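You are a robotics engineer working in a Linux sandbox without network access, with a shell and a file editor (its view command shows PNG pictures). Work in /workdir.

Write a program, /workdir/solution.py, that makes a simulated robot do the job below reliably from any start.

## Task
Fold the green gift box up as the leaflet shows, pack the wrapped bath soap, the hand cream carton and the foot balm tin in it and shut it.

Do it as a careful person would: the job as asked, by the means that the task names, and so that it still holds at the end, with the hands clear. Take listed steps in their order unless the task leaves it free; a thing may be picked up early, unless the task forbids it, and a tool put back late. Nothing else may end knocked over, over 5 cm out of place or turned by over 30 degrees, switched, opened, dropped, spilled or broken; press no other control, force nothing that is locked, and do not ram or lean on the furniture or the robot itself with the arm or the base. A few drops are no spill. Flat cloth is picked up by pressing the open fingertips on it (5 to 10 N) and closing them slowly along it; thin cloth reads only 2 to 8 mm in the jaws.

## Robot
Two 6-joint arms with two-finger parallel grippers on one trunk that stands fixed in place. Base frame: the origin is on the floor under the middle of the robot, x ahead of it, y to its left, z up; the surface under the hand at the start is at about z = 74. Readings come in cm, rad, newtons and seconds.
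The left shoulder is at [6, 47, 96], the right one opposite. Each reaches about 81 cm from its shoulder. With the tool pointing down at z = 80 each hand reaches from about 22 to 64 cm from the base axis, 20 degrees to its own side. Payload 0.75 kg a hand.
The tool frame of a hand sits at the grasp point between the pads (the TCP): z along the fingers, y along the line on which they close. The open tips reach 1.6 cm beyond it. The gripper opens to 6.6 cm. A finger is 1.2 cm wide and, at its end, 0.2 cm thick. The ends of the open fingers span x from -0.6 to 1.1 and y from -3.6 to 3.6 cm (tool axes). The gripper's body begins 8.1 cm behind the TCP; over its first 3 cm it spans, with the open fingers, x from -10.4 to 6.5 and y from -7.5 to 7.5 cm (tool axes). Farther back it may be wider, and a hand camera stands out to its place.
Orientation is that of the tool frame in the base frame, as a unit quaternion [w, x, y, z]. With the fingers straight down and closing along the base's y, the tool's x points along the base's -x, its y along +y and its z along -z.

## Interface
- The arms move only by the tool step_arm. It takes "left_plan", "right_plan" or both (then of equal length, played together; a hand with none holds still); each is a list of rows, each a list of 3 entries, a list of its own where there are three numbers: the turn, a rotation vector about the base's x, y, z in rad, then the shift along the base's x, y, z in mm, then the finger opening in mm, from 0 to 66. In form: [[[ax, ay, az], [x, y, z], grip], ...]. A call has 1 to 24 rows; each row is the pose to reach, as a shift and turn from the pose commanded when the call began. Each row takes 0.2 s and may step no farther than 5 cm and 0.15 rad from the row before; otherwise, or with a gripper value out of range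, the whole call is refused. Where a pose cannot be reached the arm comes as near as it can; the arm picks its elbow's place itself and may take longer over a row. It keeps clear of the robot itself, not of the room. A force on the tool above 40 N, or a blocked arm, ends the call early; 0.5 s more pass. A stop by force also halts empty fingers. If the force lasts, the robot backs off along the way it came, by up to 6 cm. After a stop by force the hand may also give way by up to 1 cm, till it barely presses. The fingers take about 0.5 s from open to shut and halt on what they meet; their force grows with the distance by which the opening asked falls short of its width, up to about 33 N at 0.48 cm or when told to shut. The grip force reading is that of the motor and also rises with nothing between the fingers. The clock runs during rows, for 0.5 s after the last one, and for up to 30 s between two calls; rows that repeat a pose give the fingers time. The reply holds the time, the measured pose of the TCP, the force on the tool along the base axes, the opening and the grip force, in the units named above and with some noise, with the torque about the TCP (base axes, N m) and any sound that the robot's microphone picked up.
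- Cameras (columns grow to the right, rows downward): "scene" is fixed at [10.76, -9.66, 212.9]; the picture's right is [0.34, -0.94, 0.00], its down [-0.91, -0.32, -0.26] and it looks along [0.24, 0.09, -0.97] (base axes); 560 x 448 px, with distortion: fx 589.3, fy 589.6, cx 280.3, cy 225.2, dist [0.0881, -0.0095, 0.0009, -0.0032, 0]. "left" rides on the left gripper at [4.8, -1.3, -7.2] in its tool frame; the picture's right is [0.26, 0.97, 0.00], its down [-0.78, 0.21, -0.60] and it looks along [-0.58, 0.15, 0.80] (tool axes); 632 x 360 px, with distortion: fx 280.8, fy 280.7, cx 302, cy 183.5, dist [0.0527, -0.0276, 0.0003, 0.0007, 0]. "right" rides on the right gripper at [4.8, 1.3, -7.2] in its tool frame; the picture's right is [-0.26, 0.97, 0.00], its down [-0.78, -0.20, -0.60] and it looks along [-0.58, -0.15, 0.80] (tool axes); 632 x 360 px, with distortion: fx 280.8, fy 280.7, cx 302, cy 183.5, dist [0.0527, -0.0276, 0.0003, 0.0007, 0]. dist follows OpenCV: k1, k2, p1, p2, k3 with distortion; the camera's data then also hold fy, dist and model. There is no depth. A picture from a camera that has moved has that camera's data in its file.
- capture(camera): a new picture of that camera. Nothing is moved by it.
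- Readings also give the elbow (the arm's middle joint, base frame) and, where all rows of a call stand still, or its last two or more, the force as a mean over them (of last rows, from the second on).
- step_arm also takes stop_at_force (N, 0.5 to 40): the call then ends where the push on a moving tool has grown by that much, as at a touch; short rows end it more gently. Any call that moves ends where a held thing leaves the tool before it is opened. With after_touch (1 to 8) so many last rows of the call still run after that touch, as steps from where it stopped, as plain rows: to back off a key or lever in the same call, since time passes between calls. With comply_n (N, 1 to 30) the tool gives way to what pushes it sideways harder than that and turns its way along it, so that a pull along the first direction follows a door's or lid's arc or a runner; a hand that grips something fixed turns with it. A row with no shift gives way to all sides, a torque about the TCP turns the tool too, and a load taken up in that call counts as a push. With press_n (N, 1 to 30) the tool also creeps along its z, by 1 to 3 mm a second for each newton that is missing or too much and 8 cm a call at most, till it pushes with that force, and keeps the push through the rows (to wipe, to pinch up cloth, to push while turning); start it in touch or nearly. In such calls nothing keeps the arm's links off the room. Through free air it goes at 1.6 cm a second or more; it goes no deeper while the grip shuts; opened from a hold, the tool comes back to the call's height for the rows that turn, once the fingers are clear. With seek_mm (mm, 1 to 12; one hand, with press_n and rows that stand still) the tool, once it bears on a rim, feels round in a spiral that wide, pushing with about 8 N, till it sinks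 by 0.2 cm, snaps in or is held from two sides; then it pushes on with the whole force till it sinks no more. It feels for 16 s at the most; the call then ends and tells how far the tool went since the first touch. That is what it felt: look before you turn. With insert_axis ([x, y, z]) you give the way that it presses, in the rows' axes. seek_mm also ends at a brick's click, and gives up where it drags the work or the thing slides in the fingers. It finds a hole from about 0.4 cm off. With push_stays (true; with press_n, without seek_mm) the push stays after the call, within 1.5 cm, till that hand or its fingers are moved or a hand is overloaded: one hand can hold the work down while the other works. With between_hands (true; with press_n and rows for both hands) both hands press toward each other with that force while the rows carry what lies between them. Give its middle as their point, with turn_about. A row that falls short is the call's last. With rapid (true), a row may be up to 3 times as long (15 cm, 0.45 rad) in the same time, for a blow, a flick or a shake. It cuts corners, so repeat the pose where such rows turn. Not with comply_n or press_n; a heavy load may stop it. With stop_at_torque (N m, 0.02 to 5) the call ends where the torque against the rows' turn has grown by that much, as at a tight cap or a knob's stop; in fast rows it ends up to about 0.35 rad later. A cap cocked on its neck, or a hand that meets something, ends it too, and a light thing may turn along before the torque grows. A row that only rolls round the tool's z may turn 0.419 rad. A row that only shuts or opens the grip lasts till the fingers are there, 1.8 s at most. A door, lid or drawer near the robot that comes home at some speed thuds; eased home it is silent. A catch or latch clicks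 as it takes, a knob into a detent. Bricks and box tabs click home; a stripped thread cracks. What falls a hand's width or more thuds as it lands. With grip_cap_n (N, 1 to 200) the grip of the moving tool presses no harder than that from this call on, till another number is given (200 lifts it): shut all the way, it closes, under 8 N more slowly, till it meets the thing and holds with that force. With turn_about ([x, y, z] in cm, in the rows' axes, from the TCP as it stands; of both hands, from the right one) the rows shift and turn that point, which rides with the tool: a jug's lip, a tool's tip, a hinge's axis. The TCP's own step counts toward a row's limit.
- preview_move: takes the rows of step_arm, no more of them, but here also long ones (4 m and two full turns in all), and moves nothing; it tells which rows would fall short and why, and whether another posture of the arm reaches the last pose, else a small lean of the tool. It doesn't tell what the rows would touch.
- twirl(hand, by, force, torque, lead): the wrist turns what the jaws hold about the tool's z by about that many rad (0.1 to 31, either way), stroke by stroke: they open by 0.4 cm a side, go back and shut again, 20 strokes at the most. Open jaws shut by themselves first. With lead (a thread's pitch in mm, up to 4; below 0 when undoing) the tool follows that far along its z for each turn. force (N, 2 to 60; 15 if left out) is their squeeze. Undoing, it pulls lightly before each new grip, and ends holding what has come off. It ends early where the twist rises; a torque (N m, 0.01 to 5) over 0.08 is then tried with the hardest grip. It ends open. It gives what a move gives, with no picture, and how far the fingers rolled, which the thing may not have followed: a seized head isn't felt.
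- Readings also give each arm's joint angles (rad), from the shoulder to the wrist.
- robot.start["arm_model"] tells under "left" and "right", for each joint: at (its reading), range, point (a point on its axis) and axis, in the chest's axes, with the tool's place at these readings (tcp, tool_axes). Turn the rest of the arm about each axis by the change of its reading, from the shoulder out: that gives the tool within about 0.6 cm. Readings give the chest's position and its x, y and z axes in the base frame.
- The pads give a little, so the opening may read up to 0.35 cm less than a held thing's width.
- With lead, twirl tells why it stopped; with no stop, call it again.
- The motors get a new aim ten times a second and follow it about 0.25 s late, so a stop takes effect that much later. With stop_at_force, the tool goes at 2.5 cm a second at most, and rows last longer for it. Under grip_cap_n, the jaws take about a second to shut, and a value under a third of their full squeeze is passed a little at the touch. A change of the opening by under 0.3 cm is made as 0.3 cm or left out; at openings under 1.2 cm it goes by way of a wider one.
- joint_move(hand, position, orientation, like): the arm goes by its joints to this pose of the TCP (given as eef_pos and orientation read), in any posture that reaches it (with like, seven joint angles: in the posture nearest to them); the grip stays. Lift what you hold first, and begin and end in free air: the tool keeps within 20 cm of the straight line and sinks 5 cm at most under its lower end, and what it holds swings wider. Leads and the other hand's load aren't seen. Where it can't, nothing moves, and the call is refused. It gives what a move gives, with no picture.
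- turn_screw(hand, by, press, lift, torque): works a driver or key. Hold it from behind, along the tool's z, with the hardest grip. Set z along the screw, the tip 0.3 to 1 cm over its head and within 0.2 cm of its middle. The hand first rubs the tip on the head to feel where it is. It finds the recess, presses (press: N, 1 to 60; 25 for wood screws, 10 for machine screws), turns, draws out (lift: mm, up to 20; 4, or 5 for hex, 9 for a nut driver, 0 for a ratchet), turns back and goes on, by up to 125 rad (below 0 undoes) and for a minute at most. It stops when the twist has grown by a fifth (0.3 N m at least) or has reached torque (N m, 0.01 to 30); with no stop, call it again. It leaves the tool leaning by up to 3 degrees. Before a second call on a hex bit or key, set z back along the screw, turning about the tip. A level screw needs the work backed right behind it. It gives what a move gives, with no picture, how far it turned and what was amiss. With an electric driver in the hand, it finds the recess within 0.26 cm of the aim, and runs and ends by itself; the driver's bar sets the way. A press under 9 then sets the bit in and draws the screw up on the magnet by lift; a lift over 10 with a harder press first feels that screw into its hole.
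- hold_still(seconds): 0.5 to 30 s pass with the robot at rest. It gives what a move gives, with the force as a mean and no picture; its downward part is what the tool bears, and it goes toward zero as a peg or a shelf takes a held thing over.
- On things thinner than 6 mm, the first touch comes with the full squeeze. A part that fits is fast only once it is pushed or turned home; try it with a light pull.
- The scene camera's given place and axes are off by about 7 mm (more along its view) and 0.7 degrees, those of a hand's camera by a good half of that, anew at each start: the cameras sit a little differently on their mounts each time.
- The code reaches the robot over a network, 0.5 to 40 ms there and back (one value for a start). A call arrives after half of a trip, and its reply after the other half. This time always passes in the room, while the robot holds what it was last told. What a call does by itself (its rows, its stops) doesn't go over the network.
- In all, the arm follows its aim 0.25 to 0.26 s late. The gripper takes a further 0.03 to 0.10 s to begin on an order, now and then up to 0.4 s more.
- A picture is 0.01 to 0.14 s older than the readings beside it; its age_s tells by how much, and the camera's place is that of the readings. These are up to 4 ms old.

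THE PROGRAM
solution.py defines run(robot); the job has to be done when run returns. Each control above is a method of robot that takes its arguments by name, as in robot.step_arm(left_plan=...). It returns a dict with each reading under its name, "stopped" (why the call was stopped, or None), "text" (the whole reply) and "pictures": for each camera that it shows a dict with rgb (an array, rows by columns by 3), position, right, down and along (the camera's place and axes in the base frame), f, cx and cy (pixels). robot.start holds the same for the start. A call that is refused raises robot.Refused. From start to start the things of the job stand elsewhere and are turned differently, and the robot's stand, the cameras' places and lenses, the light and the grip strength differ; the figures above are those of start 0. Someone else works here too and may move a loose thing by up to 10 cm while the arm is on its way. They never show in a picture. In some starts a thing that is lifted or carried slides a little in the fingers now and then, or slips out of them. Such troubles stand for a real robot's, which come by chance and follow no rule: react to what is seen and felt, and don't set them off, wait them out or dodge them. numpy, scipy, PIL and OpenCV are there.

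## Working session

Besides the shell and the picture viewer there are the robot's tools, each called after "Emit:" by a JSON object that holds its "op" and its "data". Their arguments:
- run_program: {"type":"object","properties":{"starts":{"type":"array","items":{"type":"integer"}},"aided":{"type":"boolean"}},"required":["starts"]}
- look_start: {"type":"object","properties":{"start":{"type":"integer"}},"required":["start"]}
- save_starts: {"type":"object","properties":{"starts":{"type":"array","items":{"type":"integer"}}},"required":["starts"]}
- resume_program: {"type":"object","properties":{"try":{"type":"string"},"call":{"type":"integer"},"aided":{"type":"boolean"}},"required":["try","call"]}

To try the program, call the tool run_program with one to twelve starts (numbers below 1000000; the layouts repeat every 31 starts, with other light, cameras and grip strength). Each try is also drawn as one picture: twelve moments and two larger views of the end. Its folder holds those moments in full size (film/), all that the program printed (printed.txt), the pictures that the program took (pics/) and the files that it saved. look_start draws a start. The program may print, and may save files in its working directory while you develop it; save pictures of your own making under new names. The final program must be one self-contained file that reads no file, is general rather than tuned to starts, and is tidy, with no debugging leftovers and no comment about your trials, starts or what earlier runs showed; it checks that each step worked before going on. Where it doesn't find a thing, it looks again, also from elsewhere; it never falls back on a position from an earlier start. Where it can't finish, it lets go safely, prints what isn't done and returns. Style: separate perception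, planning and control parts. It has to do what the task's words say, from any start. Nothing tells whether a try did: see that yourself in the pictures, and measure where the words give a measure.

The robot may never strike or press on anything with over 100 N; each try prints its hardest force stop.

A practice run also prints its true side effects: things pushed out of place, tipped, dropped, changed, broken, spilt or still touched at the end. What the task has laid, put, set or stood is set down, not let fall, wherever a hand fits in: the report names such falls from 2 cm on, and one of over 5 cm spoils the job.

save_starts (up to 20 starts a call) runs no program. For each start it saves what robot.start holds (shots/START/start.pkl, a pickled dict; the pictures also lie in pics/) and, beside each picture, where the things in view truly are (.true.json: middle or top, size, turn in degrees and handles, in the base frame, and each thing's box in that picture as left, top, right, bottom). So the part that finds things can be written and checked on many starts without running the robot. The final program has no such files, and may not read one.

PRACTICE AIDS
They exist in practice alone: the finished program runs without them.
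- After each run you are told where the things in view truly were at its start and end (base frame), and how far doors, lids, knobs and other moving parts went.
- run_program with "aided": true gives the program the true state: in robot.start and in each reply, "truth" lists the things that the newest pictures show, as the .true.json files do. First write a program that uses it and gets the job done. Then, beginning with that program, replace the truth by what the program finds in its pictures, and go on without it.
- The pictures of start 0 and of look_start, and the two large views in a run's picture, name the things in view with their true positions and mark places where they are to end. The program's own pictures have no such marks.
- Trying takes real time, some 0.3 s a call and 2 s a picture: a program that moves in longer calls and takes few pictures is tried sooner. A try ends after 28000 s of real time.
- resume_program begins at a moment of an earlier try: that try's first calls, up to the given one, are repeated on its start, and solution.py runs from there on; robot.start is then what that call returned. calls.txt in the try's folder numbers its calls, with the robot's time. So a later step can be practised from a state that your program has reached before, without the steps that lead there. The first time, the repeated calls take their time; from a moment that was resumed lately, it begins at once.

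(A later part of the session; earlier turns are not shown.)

```bash
cd /workdir; ls; wc -l src/*.py dev/*.py; cat solution.py; cat dev/wrap.py
```

```text
dev
pics
runs
shots
solution.py
src
start0
tmp
    94 src/a_head.py
   256 src/b_model.py
   425 src/c_see.py
   483 src/d_plan.py
   195 src/e_control.py
   277 src/f_skills.py
   358 src/g_job.py
     5 dev/build.py
   165 dev/ctl.py
   116 dev/lib.py
    48 dev/model.py
  2088 dev/prog.py
   277 dev/skills.py
    17 dev/v2.py
    21 dev/view.py
    68 dev/vis.py
   122 dev/wrap.py
  5015 total
import sys; sys.path.insert(0,'/workdir/dev')
from wrap import *
def hook(J):
    H=J.hands; S=H.robot
    def st():
        H.capture('left'); T=S.truth; return f"{T['wall top']['now']:.0f}/{T['inner wall']['now']:.0f}"
    plan=Front(J.box,1); plan.keys=[H['right'].goal._replace(gap=30)]
    for o in Seat.options(J.box):
        r=J.room.rate(o); d=apart(o.balls(),plan.balls()).min()
        if r>0 and d>2: print(o.style,round(r,1),round(d,1),end='; ')
    print(st())
    for style in [(-7.5,30,50,270),(-7.5,30,50,315)]:
        seat=Seat(J.box,*style); seat=J.approach(seat,lambda p:p.keys[0]); o=str(style)
        for dy in (-0.6,-0.3,0,0.25):
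            w=seat.way.shifted(dy*J.box.R[:,1])
            tip=H.touch('left',w); H.go('left',Way(tip,force=-28*UP,point=w.point),hold=2)
            o+=f" | {dy}: {J.box.to_local(H['left'].at(w.point))[1:].round(2).tolist()} F{S.last['left_wrist_force'][2]:.0f} "+st(); H.lift_off('left',2*UP); o+=' '+st()
        print(o); H.lift_off('left',4*UP)
def run(robot): main(robot,resume=(77,408),hook=hook)
"""dev wrapper: logging, truth comparison, checkpoints"""
import sys,pickle,glob,time,traceback,re; sys.path.insert(0,'/workdir/dev')
import numpy as np, prog, model
from prog import *
np.set_printoptions(precision=1,suppress=True,linewidth=220)
def ab(k): return ''.join(w[0] for w in k.split())
NAMES={'soap':'wrapped bath soap','carton':'hand cream carton','tin':'foot balm tin'}
class Spy:
    def __init__(s,robot): s.r=robot; s.start=robot.start; s.Refused=robot.Refused; s.n=0; s.truth={}; s.note(robot.start); s.pics=[]; s.job=None; s.verbose=False
    def note(s,r):
        for t in r.get('truth',[]) or []: s.truth[t['name'].replace('green gift box ','')]=dict(t,n=s.n)
    def __getattr__(s,tool):
        def f(**kw):
            r=getattr(s.r,tool)(**kw); s.n+=1; s.note(r)
            if tool!='capture': s.last=r
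            ex=[l for l in r['text'].split('\n') if not l.startswith(('t:','left_','right_','chest','left joints','right joints','stops so')) and l.strip()]
            ex=[e for e in ex if 'held thing left' not in e]
            if ex and tool!='capture': print(f'    !{s.n}',[e[:110] for e in ex])
            if tool=='capture':
                c=kw['camera']; J=s.job
                p=dict(r['pictures'][c]); s.pics.append(dict(n=s.n,cam=c,pic=p,truth=dict(s.truth),tag='',state=pickle.dumps((J.eyes,J.room,J.hands.arms))))
            return r
        return f
    def tbox(s):
        if 'green gift box' not in s.truth: return None
        b=model.true_box(s.truth); return Box(*b.c[:2],np.degrees(b.a),{k:v for k,v in b.ang.items() if k!='floor'})
    def angles(s): return ' '.join(f"{ab(k)}={t['now']:.0f}" for k,t in sorted(s.truth.items()) if 'now' in t and abs(t['now'])>1.5)
class Dev(Job):
    def look(self,*hands,hinges=None,drift=0.8):
        S=self.hands.robot; t0=time.process_time()
        try: return super().look(*hands,hinges=hinges,drift=drift)
        finally:
            T=S.tbox(); b=self.box; who=sys._getframe(1).f_code.co_name
            for e in S.pics[-1-len(hands):]: e['tag']=who; e['box']=b; e['hinges']=hinges; e['drift']=drift
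            o=f'  #{S.n} {who} {"".join(h[0] for h in hands)} {b.pose}'
            if T: o+=f' e{b.pose-T.pose} '+' '.join(f'{ab(k)}={b.angles[k]:.0f}/{T.angles[k]:.0f}' for k in hinges or {})
            else: o+=' '+' '.join(f'{ab(k)}={b.angles[k]:.0f}' for k in hinges or {})
            for h in hands:
                a=self.hands[h]; p,R=forward(h,a.q+a.offsets); p2,R2=a.pose(); o+=f' trim{p2-p}{np.degrees(norm(to_rotvec(R2@R.T))):.1f}'
            print(o+f' w{prog.WRONG[-1]:.3f}')
    def spot_goods(self,views,names):
        m=super().spot_goods(views,names); S=self.hands.robot; o=''
        for n in names:
            if n in m: o+=f' {n}:-'; continue
            g=self.room.goods[n]; t=S.truth.get(NAMES[n]); o+=f' {n}{g.pose}'
            if t: d=g.pose-np.r_[t['centre'][:2],t['yaw']]; d[2]=wrap(d[2],180)*(n!='tin'); o+=f"e{d} z{t['centre'][2]} t{t['tilt']}"
        if names: print(f'  #{S.n} goods'+o)
        return m
    def move_box(self,plan,poses):
        print('  move',type(plan).__name__,plan.style,poses[0],'->',poses[-1]); return super().move_box(plan,poses)
    def choose(self,plans,beside=None):
        p=super().choose(plans,beside)
        if sys._getframe(1).f_code.co_name not in('<listcomp>','make_ready'): print('  plan',type(p).__name__,p.style,round(float(self.room.rate(p)),1),round(float(apart(p.balls(),beside.balls()).min()),1) if beside else '')
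        return p
    def peek(self,tag,cam='scene'):
        S=self.hands.robot; self.hands.capture(cam); S.pics[-1]['tag']=tag; T=S.tbox(); o=f'    #{S.n} {tag} '+S.angles()
        if T:
            o+=f' {T.pose}'
            for h in HANDS:
                a=self.hands[h]
                if not self.parked(h): o+=f" {h[0]}{T.to_local(a.at(TIPS))} g{a.gap:.0f}/{a.squeeze:.0f} F{np.array(S.last[h+'_wrist_force']).round().astype(int)}"
        print(o)
ERR=[]
_bear=Hands.take_bearings
def bear(s,hand):
    a=s[hand]; e=a.pose()[0]-a.goal.p; ERR.append(e)
    if norm(e)>1.2: print('    bearings',hand,e)
    _bear(s,hand)
Hands.take_bearings=bear
prog.WRONG=[0]
_tb=prog.track_box
def tb(*a):
    r=_tb(*a); prog.WRONG.append(r[1]); return r
prog.track_box=tb
def main(robot,resume=None,stop=None,cls=Dev,hook=None):
    S=Spy(robot); marks={}; first=0
    if resume:
        d=sorted(glob.glob(f'/workdir/runs/{resume[0]:03d}_*'))
        d=[x for x in d if len(resume)<3 or x.endswith(f'start{resume[2]}')][0]
        marks=pickle.load(open(d+'/marks.pkl','rb')); first=resume[1]
        if first>20:
            e=[e for e in pickle.load(open(d+'/log2.pkl','rb')) if e['n']==first][0]; S.n=first; first=max(k for k,v in marks.items() if v[0]<=S.n)
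            st=pickle.loads(e['state']); st[1].box=e.get('box',st[1].box); blob=pickle.dumps((*st,e['truth'],pickle.loads(marks[first][1])[4]))
        else: S.n,blob=marks[first]
        marks={k:v for k,v in marks.items() if k<=first}
        job=cls.__new__(cls); job.hands=Hands.__new__(Hands); job.hands.robot=S; job.hands.heard=''
        job.eyes,job.room,job.hands.arms,truth,extra=pickle.loads(blob); job.__dict__.update(extra); S.truth={**truth,**S.truth}
    else: job=cls(S)
    S.job=job; t0=time.time()
    try:
        if hook: return hook(job)
        for i,(words,step) in enumerate(list(job.steps(robot.start.get('pictures')))):
            if i<first: continue
            marks[i]=(S.n,pickle.dumps((job.eyes,job.room,job.hands.arms,S.truth,{k:v for k,v in job.__dict__.items() if k not in('eyes','room','hands')})))
            if stop is not None and i>=stop: break
            print(f'== {i} #{S.n} {words} [{time.time()-t0:.0f}s] {S.angles()}')
            job.persist(step)
            if i==1: print('  offsets',*[np.degrees(job.room.offsets[h]) for h in HANDS],'leaflet',job.room.leaflet.pose,'box e',job.box.pose-S.tbox().pose if S.tbox() else '')
        else: print('DONE',end=' ')
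    except Exception as e:
        print('FAILED',repr(e)); 
        if not isinstance(e,Trouble): print(traceback.format_exc()[-1500:])
    finally:
        if ERR: print('travel err',np.percentile(norm(np.array(ERR)),[50,90,100]),np.mean(ERR,0))
        print(f'#{S.n} [{time.time()-t0:.0f}s]',S.angles()); pickle.dump(marks,open('marks.pkl','wb'))
        for e in S.pics: e['pic']['rgb']=cv2.imencode('.png',np.asarray(e['pic']['rgb']))[1]
        pickle.dump(S.pics,open('log2.pkl','wb'))
class Trace(Dev):
    """prints state after each go() made from the named functions"""
    who=('bend_once',); cam=None
    def install(self):
        H=self.hands; f0=H.follow; S=H.robot; me=self
        def follow(plans,**kw):
            f0(plans,**kw)
            fr=sys._getframe(1); names=[]
            while fr and len(names)<4: names.append((fr.f_code.co_name,fr.f_lineno)); fr=fr.f_back
            hit=[n for n in names[:2] if n[0] in me.who]
            if hit and 'settle' not in [n[0] for n in names] and 'travel' not in [n[0] for n in names]:
                h=list(plans)[0]; a=H[h]; H.capture(me.cam or h); S.pics[-1]['tag']=f'{hit[0][0]}:{hit[0][1]}'
                b=me.box; np.set_printoptions(precision=2)
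                print(f"      #{S.n} L{hit[0][1]} {h[0]} +{b.to_local(a.at(fingertip(1,a.gap)))} -{b.to_local(a.at(fingertip(-1,a.gap)))} g{a.gap:.0f}/{a.goal.gap:.0f}/{a.squeeze:.0f} F{np.array(S.last[h+'_wrist_force']).round().astype(int)} T{S.tbox().pose} "+' '.join(f"{ab(k)}={S.truth[k]['now']:.0f}" for k in me.show)); np.set_printoptions(precision=1)
        H.follow=follow
```

```bash
cd /workdir; cat src/a_head.py src/b_model.py
```

```text
"""Fold the green gift box, pack the three goods in it and shut it.

The parts, in order: geometry, models (arms, box, goods), perception, planning,
control, skills and the job.  Lengths are in cm, angles in degrees, joint angles
and rotation vectors in rad, finger openings in mm and forces in N.

The box's own axes: the origin is under the middle of its floor, +y points to the
lid, -y to the front wall, z up.  A hinge reads 0 when flat and 90 when folded.
"""
import itertools
import re
from collections import namedtuple

import cv2
import numpy as np
from scipy.ndimage import gaussian_filter, map_coordinates
from scipy.optimize import least_squares
from scipy.spatial import cKDTree
from scipy.spatial.transform import Rotation


class Trouble(Exception):
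    """A step could not be done."""


class Setback(Trouble):
    """A step went wrong, but may be tried again."""


class Cramped(Setback):
    """The hands have no room for a step where the box now stands."""


# ---------------------------------------------------------------- geometry

X, Y, UP = np.eye(3)
ZERO = np.zeros(3)
FLAT = np.array([1., 1., 0.])
DOWN = np.diag([-1., 1., -1.])
TABLE = 74.


def sin(deg):
    return np.sin(np.radians(deg))


def cos(deg):
    return np.cos(np.radians(deg))


def norm(v):
    return np.linalg.norm(v, axis=-1)


def unit(v):
    return np.asarray(v, float) / norm(v)


def wrap(deg, period=360):
    return (deg + period / 2) % period - period / 2


def spin(axis, rad):
    """Rotation matrix (or a stack of them) about a unit axis."""
    x, y, z = axis
    cross = np.array([[0, -z, y], [z, 0, -x], [-y, x, 0]])
    rad = np.asarray(rad, float)[..., None, None]
    return np.eye(3) + np.sin(rad) * cross + (1 - np.cos(rad)) * (cross @ cross)


def turn(axis, deg):
    return spin(axis, np.radians(deg))


def from_rotvec(w):
    return spin(w / (norm(w) + 1e-12), norm(w))


def to_rotvec(R):
    return Rotation.from_matrix(R).as_rotvec()


def lean(towards, deg):
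    """The direction that points down and by `deg` towards a level direction."""
    return unit(towards) * sin(deg) - UP * cos(deg)


def tool_axes(fingers, closing):
    """The tool frame with its fingers and its closing line along these directions."""
    z = unit(fingers)
    y = unit(closing - z * (closing @ z))
    return np.c_[np.cross(y, z), y, z]


# ---------------------------------------------------------------- models

HANDS = ('left', 'right')
OTHER = {'left': 'right', 'right': 'left'}
MIRROR = {'left': -1, 'right': 1}
SHOULDER = {'left': np.array([6., 47., 96.]), 'right': np.array([6., -47., 96.])}
UPPER_ARM, ELBOW_OFFSET, FOREARM, HAND_LENGTH = np.hypot(30, 6), np.arctan2(6, 30), 30., 20.
JOINT_LOW = np.array([-3.054, -1.815, ELBOW_OFFSET + 0.15, -3.054, 0.15, -3.054])
JOINT_HIGH = np.array([3.054, 1.222, 3.107, 3.054, 2.155, 3.054])
SAG = np.radians([0, -1.5, -0.42, 0, -0.1, 0])
STAND_FRONT, STAND_TOP = 17.4, 88.


def forward(hand, q):
    """Place and axes of the tool at these joint angles."""
    m = MIRROR[hand]
    base = spin(UP, m * q[0])
    forearm = base @ spin(Y, q[1] + q[2])
    R = forearm @ spin(UP, m * q[3]) @ spin(Y, q[4]) @ spin(UP, m * q[5])
    elbow = SHOULDER[hand] + (base @ spin(Y, q[1] + ELBOW_OFFSET))[:, 2] * UPPER_ARM
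    return elbow + forearm[:, 2] * FOREARM + R[:, 2] * HAND_LENGTH, R


def inverse(hand, p, R):
    """Joint angles for a pose or a stack of poses; out of reach, the elbow is straight."""
    m = MIRROR[hand]
    wrist = p - R[..., 2] * HAND_LENGTH - SHOULDER[hand]
    span = norm(wrist)
    base = np.arctan2(wrist[..., 1], wrist[..., 0])
    tilt = np.arctan2(norm(wrist[..., :2]), wrist[..., 2])

    def corner(a, b):
        return np.arccos(np.clip((a * a + span * span - b * b) / (2 * a * span), -1, 1))

    upper, fore = tilt - corner(UPPER_ARM, FOREARM), tilt + corner(FOREARM, UPPER_ARM)
    M = np.swapaxes(spin(UP, base) @ spin(Y, fore), -1, -2) @ R
    return np.stack([m * base, upper - ELBOW_OFFSET, fore - upper + ELBOW_OFFSET,
                     m * np.arctan2(M[..., 1, 2], M[..., 0, 2]),
                     np.arccos(np.clip(M[..., 2, 2], -1, 1)),
                     m * np.arctan2(M[..., 2, 1], -M[..., 2, 0])], -1)


def jacobian(hand, q, point=ZERO):
    """How a point of the tool shifts, and the tool turns, with each joint."""
    p, R = forward(hand, q)
    moved = [forward(hand, q + step) for step in np.eye(6) * 1e-5]
    return np.array([np.r_[a - p + (B - R) @ point, (B @ R.T)[(2, 0, 1), (1, 2, 0)]] for a, B in moved]).T / 1e-5


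def fingertip(side=0, gap=0):
    """The end of one finger's pad (side +1 or -1), or the point between both, in tool axes."""
    return np.array([0.33, side * gap / 20, 1.6])


TIPS = fingertip()


def hand_balls(hand, gap):
    """Balls (x, y, z, radius in tool axes) that cover a hand; the first six are its fingers."""
    balls = [(x, side * (gap / 20 + y), z, r) for side in (-1, 1)
             for x, y, z, r in ((0.3, 0.3, 0.6, 0.9), (0, 0.9, -1.9, 1.7), (-0.2, 1.6, -5, 2.8))]
    balls += [(-0.2, y, -8.5, 2.4) for y in (-5.8, -2, 2, 5.8)]
    balls += [(-8.7, 0, -11.6, 3.5), (-4.5, 0, -12, 2), (4.9, 1.3 * MIRROR[hand], -8.2, 1.7),
              (-0.6, 0, -12, 3.6), (-0.6, 0, -16, 3.6), (0, 0, -20.5, 3.4)]
    return np.array(balls)


def arm_balls(hand, p, R, gap):
    """Middles and radii of balls that cover the hand and the forearm, for one pose or a stack."""
    balls, q = hand_balls(hand, gap), inverse(hand, p, R)
    middles = p[..., None, :] + balls[:, :3] @ np.swapaxes(R, -1, -2)
    forearm = (spin(UP, MIRROR[hand] * q[..., 0]) @ spin(Y, q[..., 1] + q[..., 2]))[..., 2]
    back = np.array([4.5, 9, 14, 20, 28])[:, None]
    middles = np.concatenate([middles, (p - R[..., 2] * HAND_LENGTH)[..., None, :]
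                              - back * forearm[..., None, :]], -2)
    return middles, np.r_[balls[:, 3], [3.2] * len(back)]


CARD = 0.28
Panel = namedtuple('Panel', 'parent crease outward outline')


def cut_blank():
    """The panels of the flat blank, each with its crease and its anticlockwise outline."""
    def band(x0, y0, x1, y1):
        return [(x0, y0), (x1, y1), (-x1, y1), (-x0, y0)]

    ear = [(10, 8.32), (14.75, 8.32), (14.75, 12.4), (13.75, 14.2), (10, 14.2)]
    wing = [(9.15, 14.5), (11, 15.3), (12, 16.6), (13.55, 19.5), (13.55, 28.1), (9.15, 29.7)]
    side = [(9.65, -8.32), (14.95, -8.32), (14.95, 8.32), (9.65, 8.32)]
    panels = {
        'floor': (None, (0, 0), (0, 0), band(9.65, -8.65, 9.65, 8.65)),
        'front wall': ('floor', (0, -8.65), (0, -1), band(9.65, -13.96, 9.65, -8.65)),
        'wall top': ('front wall', (0, -13.96), (0, -1), band(9.2, -14.63, 9.2, -13.96)),
        'inner wall': ('wall top', (0, -14.63), (0, -1), band(8.75, -19.7, 9.15, -14.63)),
        'back wall': ('floor', (0, 8.65), (0, 1), band(9.65, 8.65, 9.65, 13.96)),
        'lid': ('back wall', (0, 13.96), (0, 1), band(9.15, 13.96, 9.15, 30.28)),
        'lid flap': ('lid', (0, 30.28), (0, 1), band(8.6, 30.28, 7.35, 34.87))}
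    for name, sx in (('left', -1), ('right', 1)):
        def mirrored(points, sy=1):
            return [(sx * x, sy * y) for x, y in points][::sx * sy]
        panels[f'{name} side'] = ('floor', (sx * 9.65, 0), (sx, 0), mirrored(side))
        panels[f'{name} lid wing'] = ('lid', (sx * 9.15, 23.8), (sx, 0), mirrored(wing))
        for end, sy in (('front', -1), ('back', 1)):
            panels[f'{name} {end} ear'] = (f'{name} side', (sx * 12.3, sy * 8.32), (0, sy),
                                           mirrored(ear, sy))
    return {name: Panel(parent, np.r_[crease, 0.], np.r_[outward, 0.], np.pad(outline, ((0, 0), (0, 1))))
            for name, (parent, crease, outward, outline) in panels.items()}


def cut_rims(panels):
    """For each panel the short pieces of its cut (not creased) edge, as strips of four corners."""
    rims = {}
    for name, panel in panels.items():
        creases = [p for p in panels.values() if p.parent and (p is panel or p.parent == name)]
        strips = []
        for a, b in zip(panel.outline, np.roll(panel.outline, -1, 0)):
            if any(abs((a - c.crease) @ c.outward) + abs((b - c.crease) @ c.outward) < 0.01 for c in creases):
                continue
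            ends = np.linspace(a, b, int(norm(b - a) / 1.5) + 2)
            half = UP * CARD / 2
            strips += [(c - half, d - half, d + half, c + half) for c, d in zip(ends, ends[1:])]
        rims[name] = np.array(strips).reshape(-1, 4, 3)
    return rims


PANELS = cut_blank()
RIMS = cut_rims(PANELS)


class Placed:
    """Something that stands on the table at x, y, turned by yaw."""

    def __init__(self, x, y, yaw):
        self.pose = np.array([x, y, yaw], float)
        self.origin, self.R = np.array([x, y, TABLE]), turn(UP, yaw)

    def to_base(self, points):
        return self.origin + np.asarray(points, float) @ self.R.T

    def to_local(self, points):
        return (points - self.origin) @ self.R

    def at(self, x, y, z=0.):
        return self.to_base([x, y, z])


class Box(Placed):
    """The gift box: where it stands and how far each hinge is folded."""

    def __init__(self, x=0., y=0., yaw=0., angles=None):
        super().__init__(x, y, yaw)
        self.angles = {**dict.fromkeys(PANELS, 0.), **(angles or {})}
        self.frames = {'floor': (self.R, self.at(0, 0, CARD / 2))}
        for name, panel in list(PANELS.items())[1:]:
            R, t = self.frames[panel.parent]
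            fold = turn((panel.outward[1], -panel.outward[0], 0), self.angles[name])
            self.frames[name] = (R @ fold, t + R @ (panel.crease - fold @ panel.crease))

    def moved(self, pose):
        return Box(*pose, self.angles)

    def folded(self, angles):
        return Box(*self.pose, {**self.angles, **angles})

    def on(self, name, points):
        """Where points of a panel, given as on the flat blank, now are."""
        R, t = self.frames[name]
        return t + np.asarray(points, float) @ R.T

    def cloud(self):
        """Points spread over all panels."""
        points = []
        for name, panel in PANELS.items():
            ring = np.vstack([np.linspace(a, b, int(norm(b - a) / 2.5) + 1, endpoint=False)
                              for a, b in zip(panel.outline, np.roll(panel.outline, -1, 0))])
            middle = ring.mean(0)
            shares = np.linspace(1, 0, int(np.ptp(ring, axis=0)[:2].min() / 5) + 1, endpoint=False)
            points += [self.on(name, middle + (ring - middle) * share) for share in shares]
        return np.vstack(points)

    def solids(self):
        """Convex pieces for drawing, each as its two faces."""
        return [self.on(name, [panel.outline - UP * CARD / 2, panel.outline + UP * CARD / 2])
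                for name, panel in PANELS.items()]

    def rims(self):
        return np.concatenate([self.on(name, rim) for name, rim in RIMS.items()])

    def rims_in_sight(self, eye):
        """Which cut edges face this point with no panel in between."""
        rims = self.rims()
        out = np.cross(rims[:, 1] - rims[:, 0], rims[:, 3] - rims[:, 0])
        spots = rims.mean(1) + 0.05 * out / norm(out)[:, None]
        seen = ((eye - spots) * out).sum(1) > 0
        for name, panel in PANELS.items():
            R, t = self.frames[name]
            a, b = (spots - t) @ R, (eye - t) @ R
            share = a[:, 2] / (a[:, 2] - b[2] + 1e-9)
            hit = a + share[:, None] * (b - a)
            inward = np.cross(UP, np.roll(panel.outline, -1, 0) - panel.outline)
            inside = (hit @ inward.T > (panel.outline * inward).sum(1) - 0.1 * norm(inward)).all(1)
            seen &= ~(inside & (share > 0) & (share < 1) & (np.abs(a[:, 2]) > CARD / 2))
        return seen


GOOD_HEIGHT = 2.2
GOOD_SIZES = {'soap': (7.5, 4.8), 'tin': (5.4, 5.4), 'carton': (10., 2.8)}


class Good(Placed):
    """One of the things to pack; its length lies along its own x."""

    def __init__(self, name, x, y, yaw):
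        super().__init__(x, y, yaw)
        self.name, (self.length, self.width) = name, GOOD_SIZES[name]

    def moved(self, pose):
        return Good(self.name, *pose)

    def ring(self, z, scale=1.):
        if self.name == 'tin':
            shape = np.c_[cos(np.arange(0, 360, 20)), sin(np.arange(0, 360, 20))]
        else:
            shape = np.array([(1, -1), (1, -0.5), (1, 0), (1, 1), (0.5, 1), (0, 1), (-0.5, 1)], float)
            shape = np.vstack([shape, -shape])
        return self.to_base(np.c_[shape * (self.length, self.width) * scale / 2, np.full(len(shape), z)])

    def cloud(self):
        return np.vstack([self.ring(GOOD_HEIGHT), self.at(0, 0, GOOD_HEIGHT)])

    def solids(self):
        """What shows the good's colour: all of it, but only the label of the tin."""
        if self.name == 'tin':
            return [np.array([self.ring(GOOD_HEIGHT, 0.87)] * 2)]
        return [np.array([self.ring(0), self.ring(GOOD_HEIGHT)])]


class Leaflet(Placed):
    """The leaflet on its stand; the origin is the middle of its foot, its own x points behind it."""
    WIDTH, HEIGHT, DEPTH, SLOPE = 42., 26.5, 19.3, 0.47

    def moved(self, pose):
        return Leaflet(*pose)

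    def solids(self):
        sheet = self.to_base([(z * self.SLOPE, side * self.WIDTH / 2, z)
                              for side, z in ((-1, 0), (1, 0), (1, self.HEIGHT), (-1, self.HEIGHT))])
        return [np.array([sheet, sheet])]

    def distance(self, points):
        x, y, z = np.moveaxis(self.to_local(points), -1, 0)
        front = (z * self.SLOPE - x) / np.hypot(1, self.SLOPE)
        return np.max([front, x - self.DEPTH, np.abs(y) - self.WIDTH / 2, z - self.HEIGHT], axis=0)
```

```bash
cd /workdir; cat src/g_job.py
```

```text
# ---------------------------------------------------------------- the job

Crease = namedtuple('Crease', 'least aim peak limit')
CREASES = {'side': Crease(79.5, 85, 139, 140), 'wing': Crease(84, 89, 156, 168), 'flap': Crease(64, 73, 130, 150)}
EARS = ('right back ear', 'left back ear', 'right front ear', 'left front ear')
EAR_LEAST = (87, 87, 83, 83)
FRONT_HINGES = {'front wall': (0, 100), 'wall top': (0, 110), 'inner wall': (0, 115)}
LATCHED = {'front wall': 90, 'wall top': 83, 'inner wall': 97}
WALL_TOP = (0, -8.35, 5.6)
FRONT_WORK = [(Front,), (Seat,), (Pin, 'left', (0, 3, CARD))]
RAISING_WORK = [(LidLift,), (LidPush,), (Pin, 'right', (0, 0, CARD))]
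SHUTTING_WORK = [(LidPush,), (Tuck,)]


def ear_work(name):
    return [(Ear, name), (Pin, 'left', (0, 8, CARD)) if 'front' in name else (Pin, 'right', (0, -8, CARD))]


class Job(Worker):
    """The steps of the job.  Each starts from what it finds, so it can be tried again."""

    def survey(self, pictures):
        """Find the leaflet, the table and the blank, roughly."""
        room = self.room
        for again in (False, True):
            room.leaflet = None
            views = [self.view(camera, None if again else pictures[camera]) for camera in ('scene', *HANDS)]
            room.leaflet = find_leaflet(views) or Leaflet(300, 0, 0)
            for view in views:
                view.hide(room.leaflet)
            found = search_box(views, Box(40, 10), range(-180, 180, 5))
            room.box, wrong = track_box(views[:1], found, {}, 2)
            room.table = Tabletop(views[0])
            if wrong < 0.1:
                return
            self.park(*HANDS)
        raise Trouble('the flat box is nowhere to be seen')

    def calibrate(self):
        """Measure the arms' and cameras' errors against the flat blank, and note where all things are."""
        room, shots = self.room, []
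        self.look(drift=2)
        for hand in HANDS:
            self.park(OTHER[hand])
            for way in lookouts(room, hand, self.box.at(0, 2 - 6 * MIRROR[hand])):
                self.travel(hand, way, hold=2)
                picture = self.hands.capture(hand)
                shots.append((hand, self.hands[hand].q, picture))
        self.park('right')
        if self.look(drift=2) > 1.2:
            raise Setback('the box has been moved')
        picture = self.hands.capture('scene')
        room.box, room.offsets = self.eyes.calibrate(shots, self.view('scene', picture), self.box, room.leaflet)
        for hand in HANDS:
            self.hands[hand].correct(room.offsets[hand], np.zeros(6))
        views = [self.eyes.scene_view(picture)]
        views += [self.eyes.hand_view(hand, picture, q + room.offsets[hand], 66) for hand, q, picture in shots]
        room.leaflet, room.table = find_leaflet(views[:1] + views[1::3]) or room.leaflet, Tabletop(views[0])
        for view in views:
            view.hide(room.leaflet)
        self.seek_goods(self.spot_goods(views[:1] + views[:0:-1], GOOD_SIZES))

    def bend(self, name, later):
        """Work a panel's crease till the panel stays up by itself."""
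        crease, plan, angles = CREASES[name.split()[-1]], None, []
        peak, hinges = crease.peak, {name: (-3, 125), **{ear: (-27, 7) for ear in EARS if PANELS[ear].parent == name}}
        for _ in range(12):
            if self.box.angles[name] >= crease.least:
                return
            if plan is None or self.room.rate(plan) < 0.3:
                self.make_ready([[(Bend, name)], *later])
                plan = self.choose(Bend.options(self.box, name))
                self.park(OTHER[plan.hand])
                plan = self.approach(plan, lambda plan: plan.keys[0], hinges)
            angles.append(self.box.angles[name])
            reached = self.bend_once(plan, peak, (-2.5, -2, -3.2)[(len(angles) - 1) % 3])
            self.look(plan.hand, hinges=hinges, drift=1.5)
            plan = plan.again(self.box)
            if reached >= peak:
                peak = min(peak + 1.3 * max(crease.aim - self.box.angles[name], 0), crease.limit)
        raise Trouble(f'the {name} does not stay up')

    def bend_once(self, plan, peak, level):
        """One stroke on a crease, towards `peak` if the panel stands high enough; returns the angle aimed at."""
        hands, hand, arm = self.hands, plan.hand, self.hands[plan.hand]
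        rest, width, tilt = max(self.box.angles[plan.name], 0), plan.width, plan.TILT
        first = level if rest < 10 else -1.
        edge = width * cos(rest) + CARD / 2 * sin(rest)
        spot = plan.crease - min(6.1 - edge, 0.8 * width) * plan.out
        hands.go(hand, plan.way(spot + 6 * UP, first, 66), hold=0)
        tip = hands.touch(hand, plan.way(spot, first, 66), grip_cap_n=15)
        if abs(tip[2] - spot[2]) > 0.9:
            raise Setback(f'the finger did not come down beside the {plan.name}')
        gap = 10 * ((plan.crease - tip) @ plan.out + edge)
        hands.go(hand, plan.way(tip, first, 66, -22 * UP),
                 *[plan.way(tip, first, g, opening=max(g, gap)) for g in (*np.arange(62, gap - 8, -4.), gap - 9)],
                 hold=3, force_rate=8)

        tip, back = arm.at(fingertip(-plan.sign, arm.gap)), arm.gap / 10 + 0.08 - edge
        height, ways = width * sin(rest), []
        for angle in np.linspace(first, tilt, 14)[1:]:
            slope = np.degrees(np.arcsin(np.clip((height + back * sin(angle)) / width, -1, sin(max(62, rest)))))
            gap = 10 * (back * cos(angle) + width * cos(slope) + CARD / 2 * sin(slope))
            ways.append(plan.way(tip, angle, gap - np.interp(slope, [25, 45, 62], [12, 8, 0]), opening=gap))
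        aimed = tilt + slope
        if slope > 52:
            aimed = min(peak, tilt + 90 + 30 * (back > 0.62 * width))
            reach = back * cos(tilt) + width * cos(aimed - tilt)
            if aimed > tilt + 90:
                reach = back * sin(180 - aimed) / sin(180 - aimed + tilt)
            last = 10 * (reach + CARD / 2)
            ways += [plan.way(tip, tilt, g) for g in (*np.arange(gap - 3.5, last + 3, -3.5), last)]
        hands.go(hand, *ways, hold=8, grip_cap_n=15 if rest < 46 else 25)

        gaps, tip = np.linspace(min(arm.gap + 4, 65), 66, 8), arm.at(fingertip(-plan.sign, arm.gap))
        hands.go(hand, *[plan.way(tip, angle, g, -12 * UP)
                         for g, angle in zip(gaps, np.interp(range(8), [0, 3, 7], [tilt, tilt - 8, 5]))],
                 Way(force=ZERO), plan.way(tip + UP, 5, 66), plan.way(tip + 8 * UP, 0, 66), force_rate=7)
        return aimed

    def fold_ear(self, name, later, least):
        hinges, peak = {name: (-30, 125)}, Ear.PEAK
        for _ in range(4):
            if self.box.angles[name] >= least:
                return
            self.make_ready([ear_work(name), *later])
            plan = self.choose(Ear.options(self.box, name))
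            self.unpin(plan.hand)
            flat = self.box.angles['front wall' if 'back' in name else 'back wall'] < 15
            self.pin(plan, [(0, -y * plan.corner[1], CARD) for y in (11.5, 4, 1)] if flat else [WALL_TOP])
            plan = self.approach(plan.again(self.box),
                                 lambda plan: plan.way(self.box.angles[name], 30).shifted(6 * UP), hinges)
            rest = self.box.angles[name]
            side = PANELS[name].parent
            splay = (self.box.on(side, PANELS[name].crease + 2 * PANELS[side].outward)
                     - self.box.folded({side: 90}).on(side, PANELS[name].crease + 2 * PANELS[side].outward))
            self.pinch(plan.hand, plan.way(rest, 30).shifted(splay * FLAT))
            self.hands.go(plan.hand, *[plan.way(angle, 0) for angle in (*np.arange(rest, peak, 6.3), peak)], hold=10)
            self.hands.go(plan.hand, *[plan.way(angle, 0) for angle in np.linspace(peak, 90, 12)],
                          Way(gap=30), plan.way(90, 50).shifted(6 * UP))
            self.look(plan.hand, hinges={**hinges, side: (self.box.angles[side], self.box.angles[side] + 1)})
            peak = Ear.PEAK + 5
        raise Trouble(f'the {name} does not stay in')

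    def fold_front(self, later):
        self.make_ready([FRONT_WORK, *later])
        plan = self.choose(Front.options(self.box))
        self.unpin('right')
        self.pin(plan, [(0, y, CARD) for y in (2, 3.5, 5, 11.5)])
        for _ in range(4):
            if sum(self.box.angles[name] for name in FRONT_HINGES) > 55:
                break
            self.crease_front(plan)
        else:
            raise Trouble('the front wall does not come up')
        self.roll_front(plan)
        self.latch_front(plan)

    def crease_front(self, plan):
        """Lift the inner wall by its edge, take it, and bend the three creases by it."""
        hands, arm = self.hands, self.hands['right']
        plan = self.approach(plan.again(self.box), lambda plan: plan.keys[0], FRONT_HINGES)
        low = hands.touch('right', plan.way(-20.6, 0, 20, 66))[2] - TABLE
        hands.go('right', plan.way(-19.55, low, 20, 66, (8, 2)), speed=0.4, force_rate=2)
        ways = []
        for angle in (*np.arange(2, 26, 2.5), *range(27, 59, 3)):
            y, z = -14.3 - 5.3 * cos(angle), 5.3 * sin(angle)
            ways.append(plan.way(y, z + low, 20, 66, 9 * unit([-8.65 - y, 0.7 * z])))
        hands.go('right', *ways, hold=5)
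        hands.go('right', Way(force=ZERO), plan.way(-21, 3 + low, 20, 66), plan.way(-21.5, 1.5 + low, 42, 45),
                 plan.way(-20.5, 0.2 + low, 42, 45))
        hands.settle('right')
        hands.go('right', plan.way(-18.6, 0.25 + low, 42, 45), plan.way(-17.1, 3 + low, 42, 45, (2, -4)), speed=0.6)
        hands.go('right', *[plan.way(-17.1, 3.2 + low, 42, gap, opening=gap + 2) for gap in (36, 27, 18, 9, 0)],
                 hold=3, grip_cap_n=200)

        def holding(wall, bent, *push):
            spot = self.box.to_local(self.box.folded({'front wall': wall, 'wall top': bent / 2, 'inner wall': bent / 2})
                                     .on('inner wall', (0, -18.23, 0)))
            return plan.way(spot[1], spot[2] + low, np.clip(90 - wall - bent, -20, 42), 0, push)

        if arm.gap > 1.2:
            keys = [(15, 30, 2, -3), (8, 60, 6, 2), (3, 90, 8, 3), (0, 100, 10, 3)]
            hands.go('right', *[holding(*key) for key in between(keys, 7)], hold=10)
            keys = [(0, 88, 0, 0), (25, 75, 2, -5), (55, 58, 4, -5), (55, 58, 4, -5), (25, 75, 0, 0)]
            hands.go('right', *[holding(*key) for key in between(keys, 7)])
        hands.go('right', Way(gap=40, force=ZERO), Way(arm.goal.p - 4 * arm.goal.R[:, 2]), plan.way(-21, 9, 40, 48))
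        self.look('right', hinges=FRONT_HINGES)

    def roll_front(self, plan):
        """Push the front wall up with one finger while the other brings the inner wall down, and pinch both."""
        hands, arm = self.hands, self.hands['right']
        plan = self.approach(plan.again(self.box), lambda plan: plan.way(-21, 9, 40, 48, x=3), FRONT_HINGES)
        hands.go('right', plan.way(-18.5, 2.1, 56, 48, x=3))
        hands.settle('right')
        keys = [(-18.5, 2.1, 56, 48, 0, 0), (-14.5, 2.1, 56, 48, 2, 0), (-11.6, 3.1, 56, 48, 5, -2),
                (-9.1, 4.3, 52, 52, 9, 0), (-9.1, 3.9, 30, 48, 7, 4), (-9.05, 3.4, 15, 41, 4, 9),
                (-9, 2.7, 5, 27, 4, 6), (-9, 2.3, -5, 12, 4, 2)]
        hands.go('right', *[plan.way(*key[:4], key[4:], x=3) for key in between(keys, 6)], grip_cap_n=200)
        for tilt in (-12, 0):
            hands.go('right', plan.way(-8.85 + arm.gap / 20, 2.3, tilt, 0, (2, 0), x=3), hold=3)
        if not 5 < arm.gap < 13:
            raise Setback('the inner wall did not come down')

    def latch_front(self, plan):
        """While the walls are pinched, press on their top and ease the pinch till the tabs click."""
        hands = self.hands
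        self.room.box = self.box.folded(LATCHED)
        self.unpin('left')
        self.look()
        plan = plan.again(self.box)
        plan.keys = [hands['right'].goal._replace(gap=30)]
        seat = self.choose(Seat.options(self.box), plan)
        self.travel('left', seat.keys[0])
        tip = hands.touch('left', seat.way)
        hands.go('left', Way(tip, force=-28 * UP, point=seat.way.point), hold=2)
        hands.heard = ''
        for gap in (14, 17, 12):
            hands.go('right', Way(gap=gap), hold=3)
            hands.go('right', Way(gap=0), hold=3)
            if 'click' in hands.heard:
                break
        hands.go('right', Way(gap=60, force=ZERO), hold=2)
        hands.lift_off('left', 6 * UP)
        hands.lift_off('right', 9 * UP)
        self.look('right', hinges={name: (40, 115) for name in FRONT_HINGES})
        if 'click' not in hands.heard:
            raise Setback('the tabs did not click')
        self.room.box = self.box.folded({**LATCHED, 'left front ear': 90, 'right front ear': 90})

    def raise_lid(self, later):
        """Crease the back wall, so that it stands up with the lid."""
        hands, hinges = self.hands, {'back wall': (0, 95), 'lid': (0, 60)}
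        for ear in EARS[:2]:
            self.fold_ear(ear, later, 85.5)
        for _ in range(3):
            self.make_ready([RAISING_WORK, *later])
            lift = self.choose(LidLift.options(self.box))
            self.unpin('left')
            self.pin(lift, [(0, 1, CARD), (0, -1, CARD), (0, -3, CARD)])
            lift = self.approach(lift.again(self.box), lambda plan: plan.way(plan.rest, 30).shifted(7 * UP), hinges)
            self.pinch('left', lift.way(lift.rest, 30), 11)
            hands.go('left', *[lift.way(angle, 0, 7) for angle in np.linspace(lift.rest, lift.TOP, 14)], hold=10)
            hands.go('left', *[lift.way(angle, 0, pull) for angle, pull in np.linspace((lift.TOP, 7), (30, 0), 8)],
                     Way(gap=35))
            hands.go('left', Way(hands['left'].goal.p - 6 * hands['left'].goal.R[:, 2]), grip_cap_n=200)
            self.room.box = self.box.folded({'back wall': 30, 'lid': 3})
            self.approach(self.choose(LidPush.options(self.box)), lambda plan: plan.keys[0], hinges)
            if self.box.on('lid', (0, 30.28, 0))[2] > TABLE + 7:
                return self.unpin('right')
        raise Setback('the lid does not stay up')

    def pack(self, name):
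        def targets():
            return [Good(name, *self.box.at(*PACKING[name])[:2], self.box.pose[2] + by) for by in (90, 270)]

        self.park('left')
        self.move_good(name, targets, into_box=True)

    def shut(self):
        """Push the lid over with the left hand while the right one guides its flap in."""
        hands = self.hands
        hinges = {'back wall': (20, 100), 'lid': (0, 100)}
        self.make_ready([SHUTTING_WORK])
        tuck = self.approach(self.choose(Tuck.options(self.box)), lambda plan: plan.keys[0], hinges)
        push = self.choose(LidPush.options(self.box))
        wall, lid = self.box.angles['back wall'], self.box.angles['lid']
        if lid < 45:
            tip = hands.touch('right', tuck.way(-8.4, 5.6))
            hands.go('right', Way(tip, force=-15 * UP, point=TIPS))
        start = (wall, lid, 5, 1.5, np.interp(lid, [20, 50], [57, 45]))
        self.travel('left', push.way(*start).shifted(6 * push.back + 3 * UP))
        keys = [start, (92, max(lid, 20), 4.3, 0.2, min(start[-1], 52)), (92, max(lid, 50), 4.3, 0.2, 45)]
        hands.go('left', *[push.way(*key) for key in [start, *between(keys, 6)]])
        hands.go('left', *[push.straddle(angle, 3 * i) for i, angle in enumerate((50, 52, 54, 55))], hold=2)
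        hands.go('right', Way(force=ZERO), tuck.way(-11.5, 7))
        self.room.box = self.box.folded({'back wall': 90, 'lid': 55})
        self.look('right', hinges={'lid': (35, 80), 'lid flap': (50, 100)})
        tuck, push = tuck.again(self.box), push.again(self.box)
        lid, flap = self.box.angles['lid'], self.box.angles['lid flap']
        hands.go('right', tuck.on_flap(89, lid, flap, 2), tuck.on_flap(89, lid, flap, 0.6))
        hands.settle('right')
        hands.go('right', *[tuck.on_flap(89, lid + 3 * t, flap + (108 - flap) * t, push=9 * t)
                            for t in np.linspace(0, 1, 7)], hold=2)
        angles = np.linspace(lid + 5, 77, 6)
        hands.follow({'right': [tuck.on_flap(89, angle, 106, push=9) for angle in angles for _ in range(3)],
                      'left': [push.straddle(angle, 9) for angle in angles for _ in range(3)]}, speed=0.5, hold=2)
        hands.go('left', push.straddle(80, 12), speed=0.5, hold=2)
        hands.go('right', Way(force=ZERO), tuck.way(-11.5, 7), speed=1)
        self.look('right', hinges={'lid': (55, 100), 'lid flap': (20, 125)})
        if self.box.angles['lid'] < 82:
            raise Setback('the flap did not go in')
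        hands.go('right', tuck.way(-10, 11.5), tuck.way(-5.5, 11))
        hands.go('right', tuck.way(-5.5, 5.7), tuck.way(-5.5, 5.7)._replace(force=-8 * UP), speed=0.8, hold=2)
        hands.lift_off('left', 9 * UP, 66)
        hands.lift_off('right', 9 * UP)

    def check_shut(self):
        self.park(*HANDS)
        self.look(hinges={'back wall': (60, 100), 'lid': (40, 105)})
        if self.box.angles['back wall'] + self.box.angles['lid'] < 172:
            raise Setback('the lid has sprung open')

    def steps(self, pictures):
        """What is to be done, in words and as calls."""
        def side_order():
            sides = ['left side', 'right side']
            return sorted(sides, key=lambda side: -self.room.rate_work([(Bend, side)], self.box.pose[None])[0])

        lid_parts = ('right lid wing', 'left lid wing', 'lid flap')
        works = ([ear_work(name) for name in EARS] + [FRONT_WORK] + [[(Bend, name)] for name in lid_parts]
                 + [RAISING_WORK, SHUTTING_WORK])
        yield 'find the box', lambda: self.survey(pictures)
        yield 'measure the box and the goods', self.calibrate
        yield 'raise the first side', lambda: self.bend(side_order()[0], [[(Bend, side_order()[1])]])
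        yield 'raise the second side', lambda: [self.bend(side, works) for side in side_order()]
        for i, name in enumerate(EARS):
            yield f'fold the {name} in', lambda name=name, i=i: self.fold_ear(name, works[i + 1:], EAR_LEAST[i])
        yield 'roll the front wall over the ears', lambda: self.fold_front(works[5:])
        for i, name in enumerate(lid_parts):
            yield f'fold the {name}', lambda name=name, i=i: self.bend(name, works[6 + i:])
        yield 'raise the back wall and the lid', lambda: self.raise_lid(works[9:])
        for name in PACKING:
            yield f'pack the {name}', lambda name=name: self.pack(name)
        yield 'shut the lid', lambda: (self.shut(), self.check_shut())

    def persist(self, step):
        """Do a step, drawing back and looking anew after each setback."""
        for tries_left in range(4, -1, -1):
            try:
                return step()
            except Setback as setback:
                if not tries_left:
                    raise
                print(f'Trying again: {setback}.')
                self.cramped = isinstance(setback, Cramped)
                self.recover()


def between(keys, count):
    """`count` steps from each row of numbers to the next."""
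    return np.vstack([np.linspace(a, b, count + 1)[1:] for a, b in zip(keys, keys[1:])])


def run(robot):
    job = Job(robot)
    steps = list(job.steps(robot.start['pictures']))
    for i, (_, step) in enumerate(steps):
        try:
            job.persist(step)
        except Trouble as trouble:
            print(f'Stopped: {trouble}. Not done: ' + '; '.join(words for words, _ in steps[i:]) + '.')
            try:
                job.recover()
            except Trouble as further:
                print(f'The hands could not be drawn back: {further}.')
            return
    print('The box is folded, packed and shut.')
```

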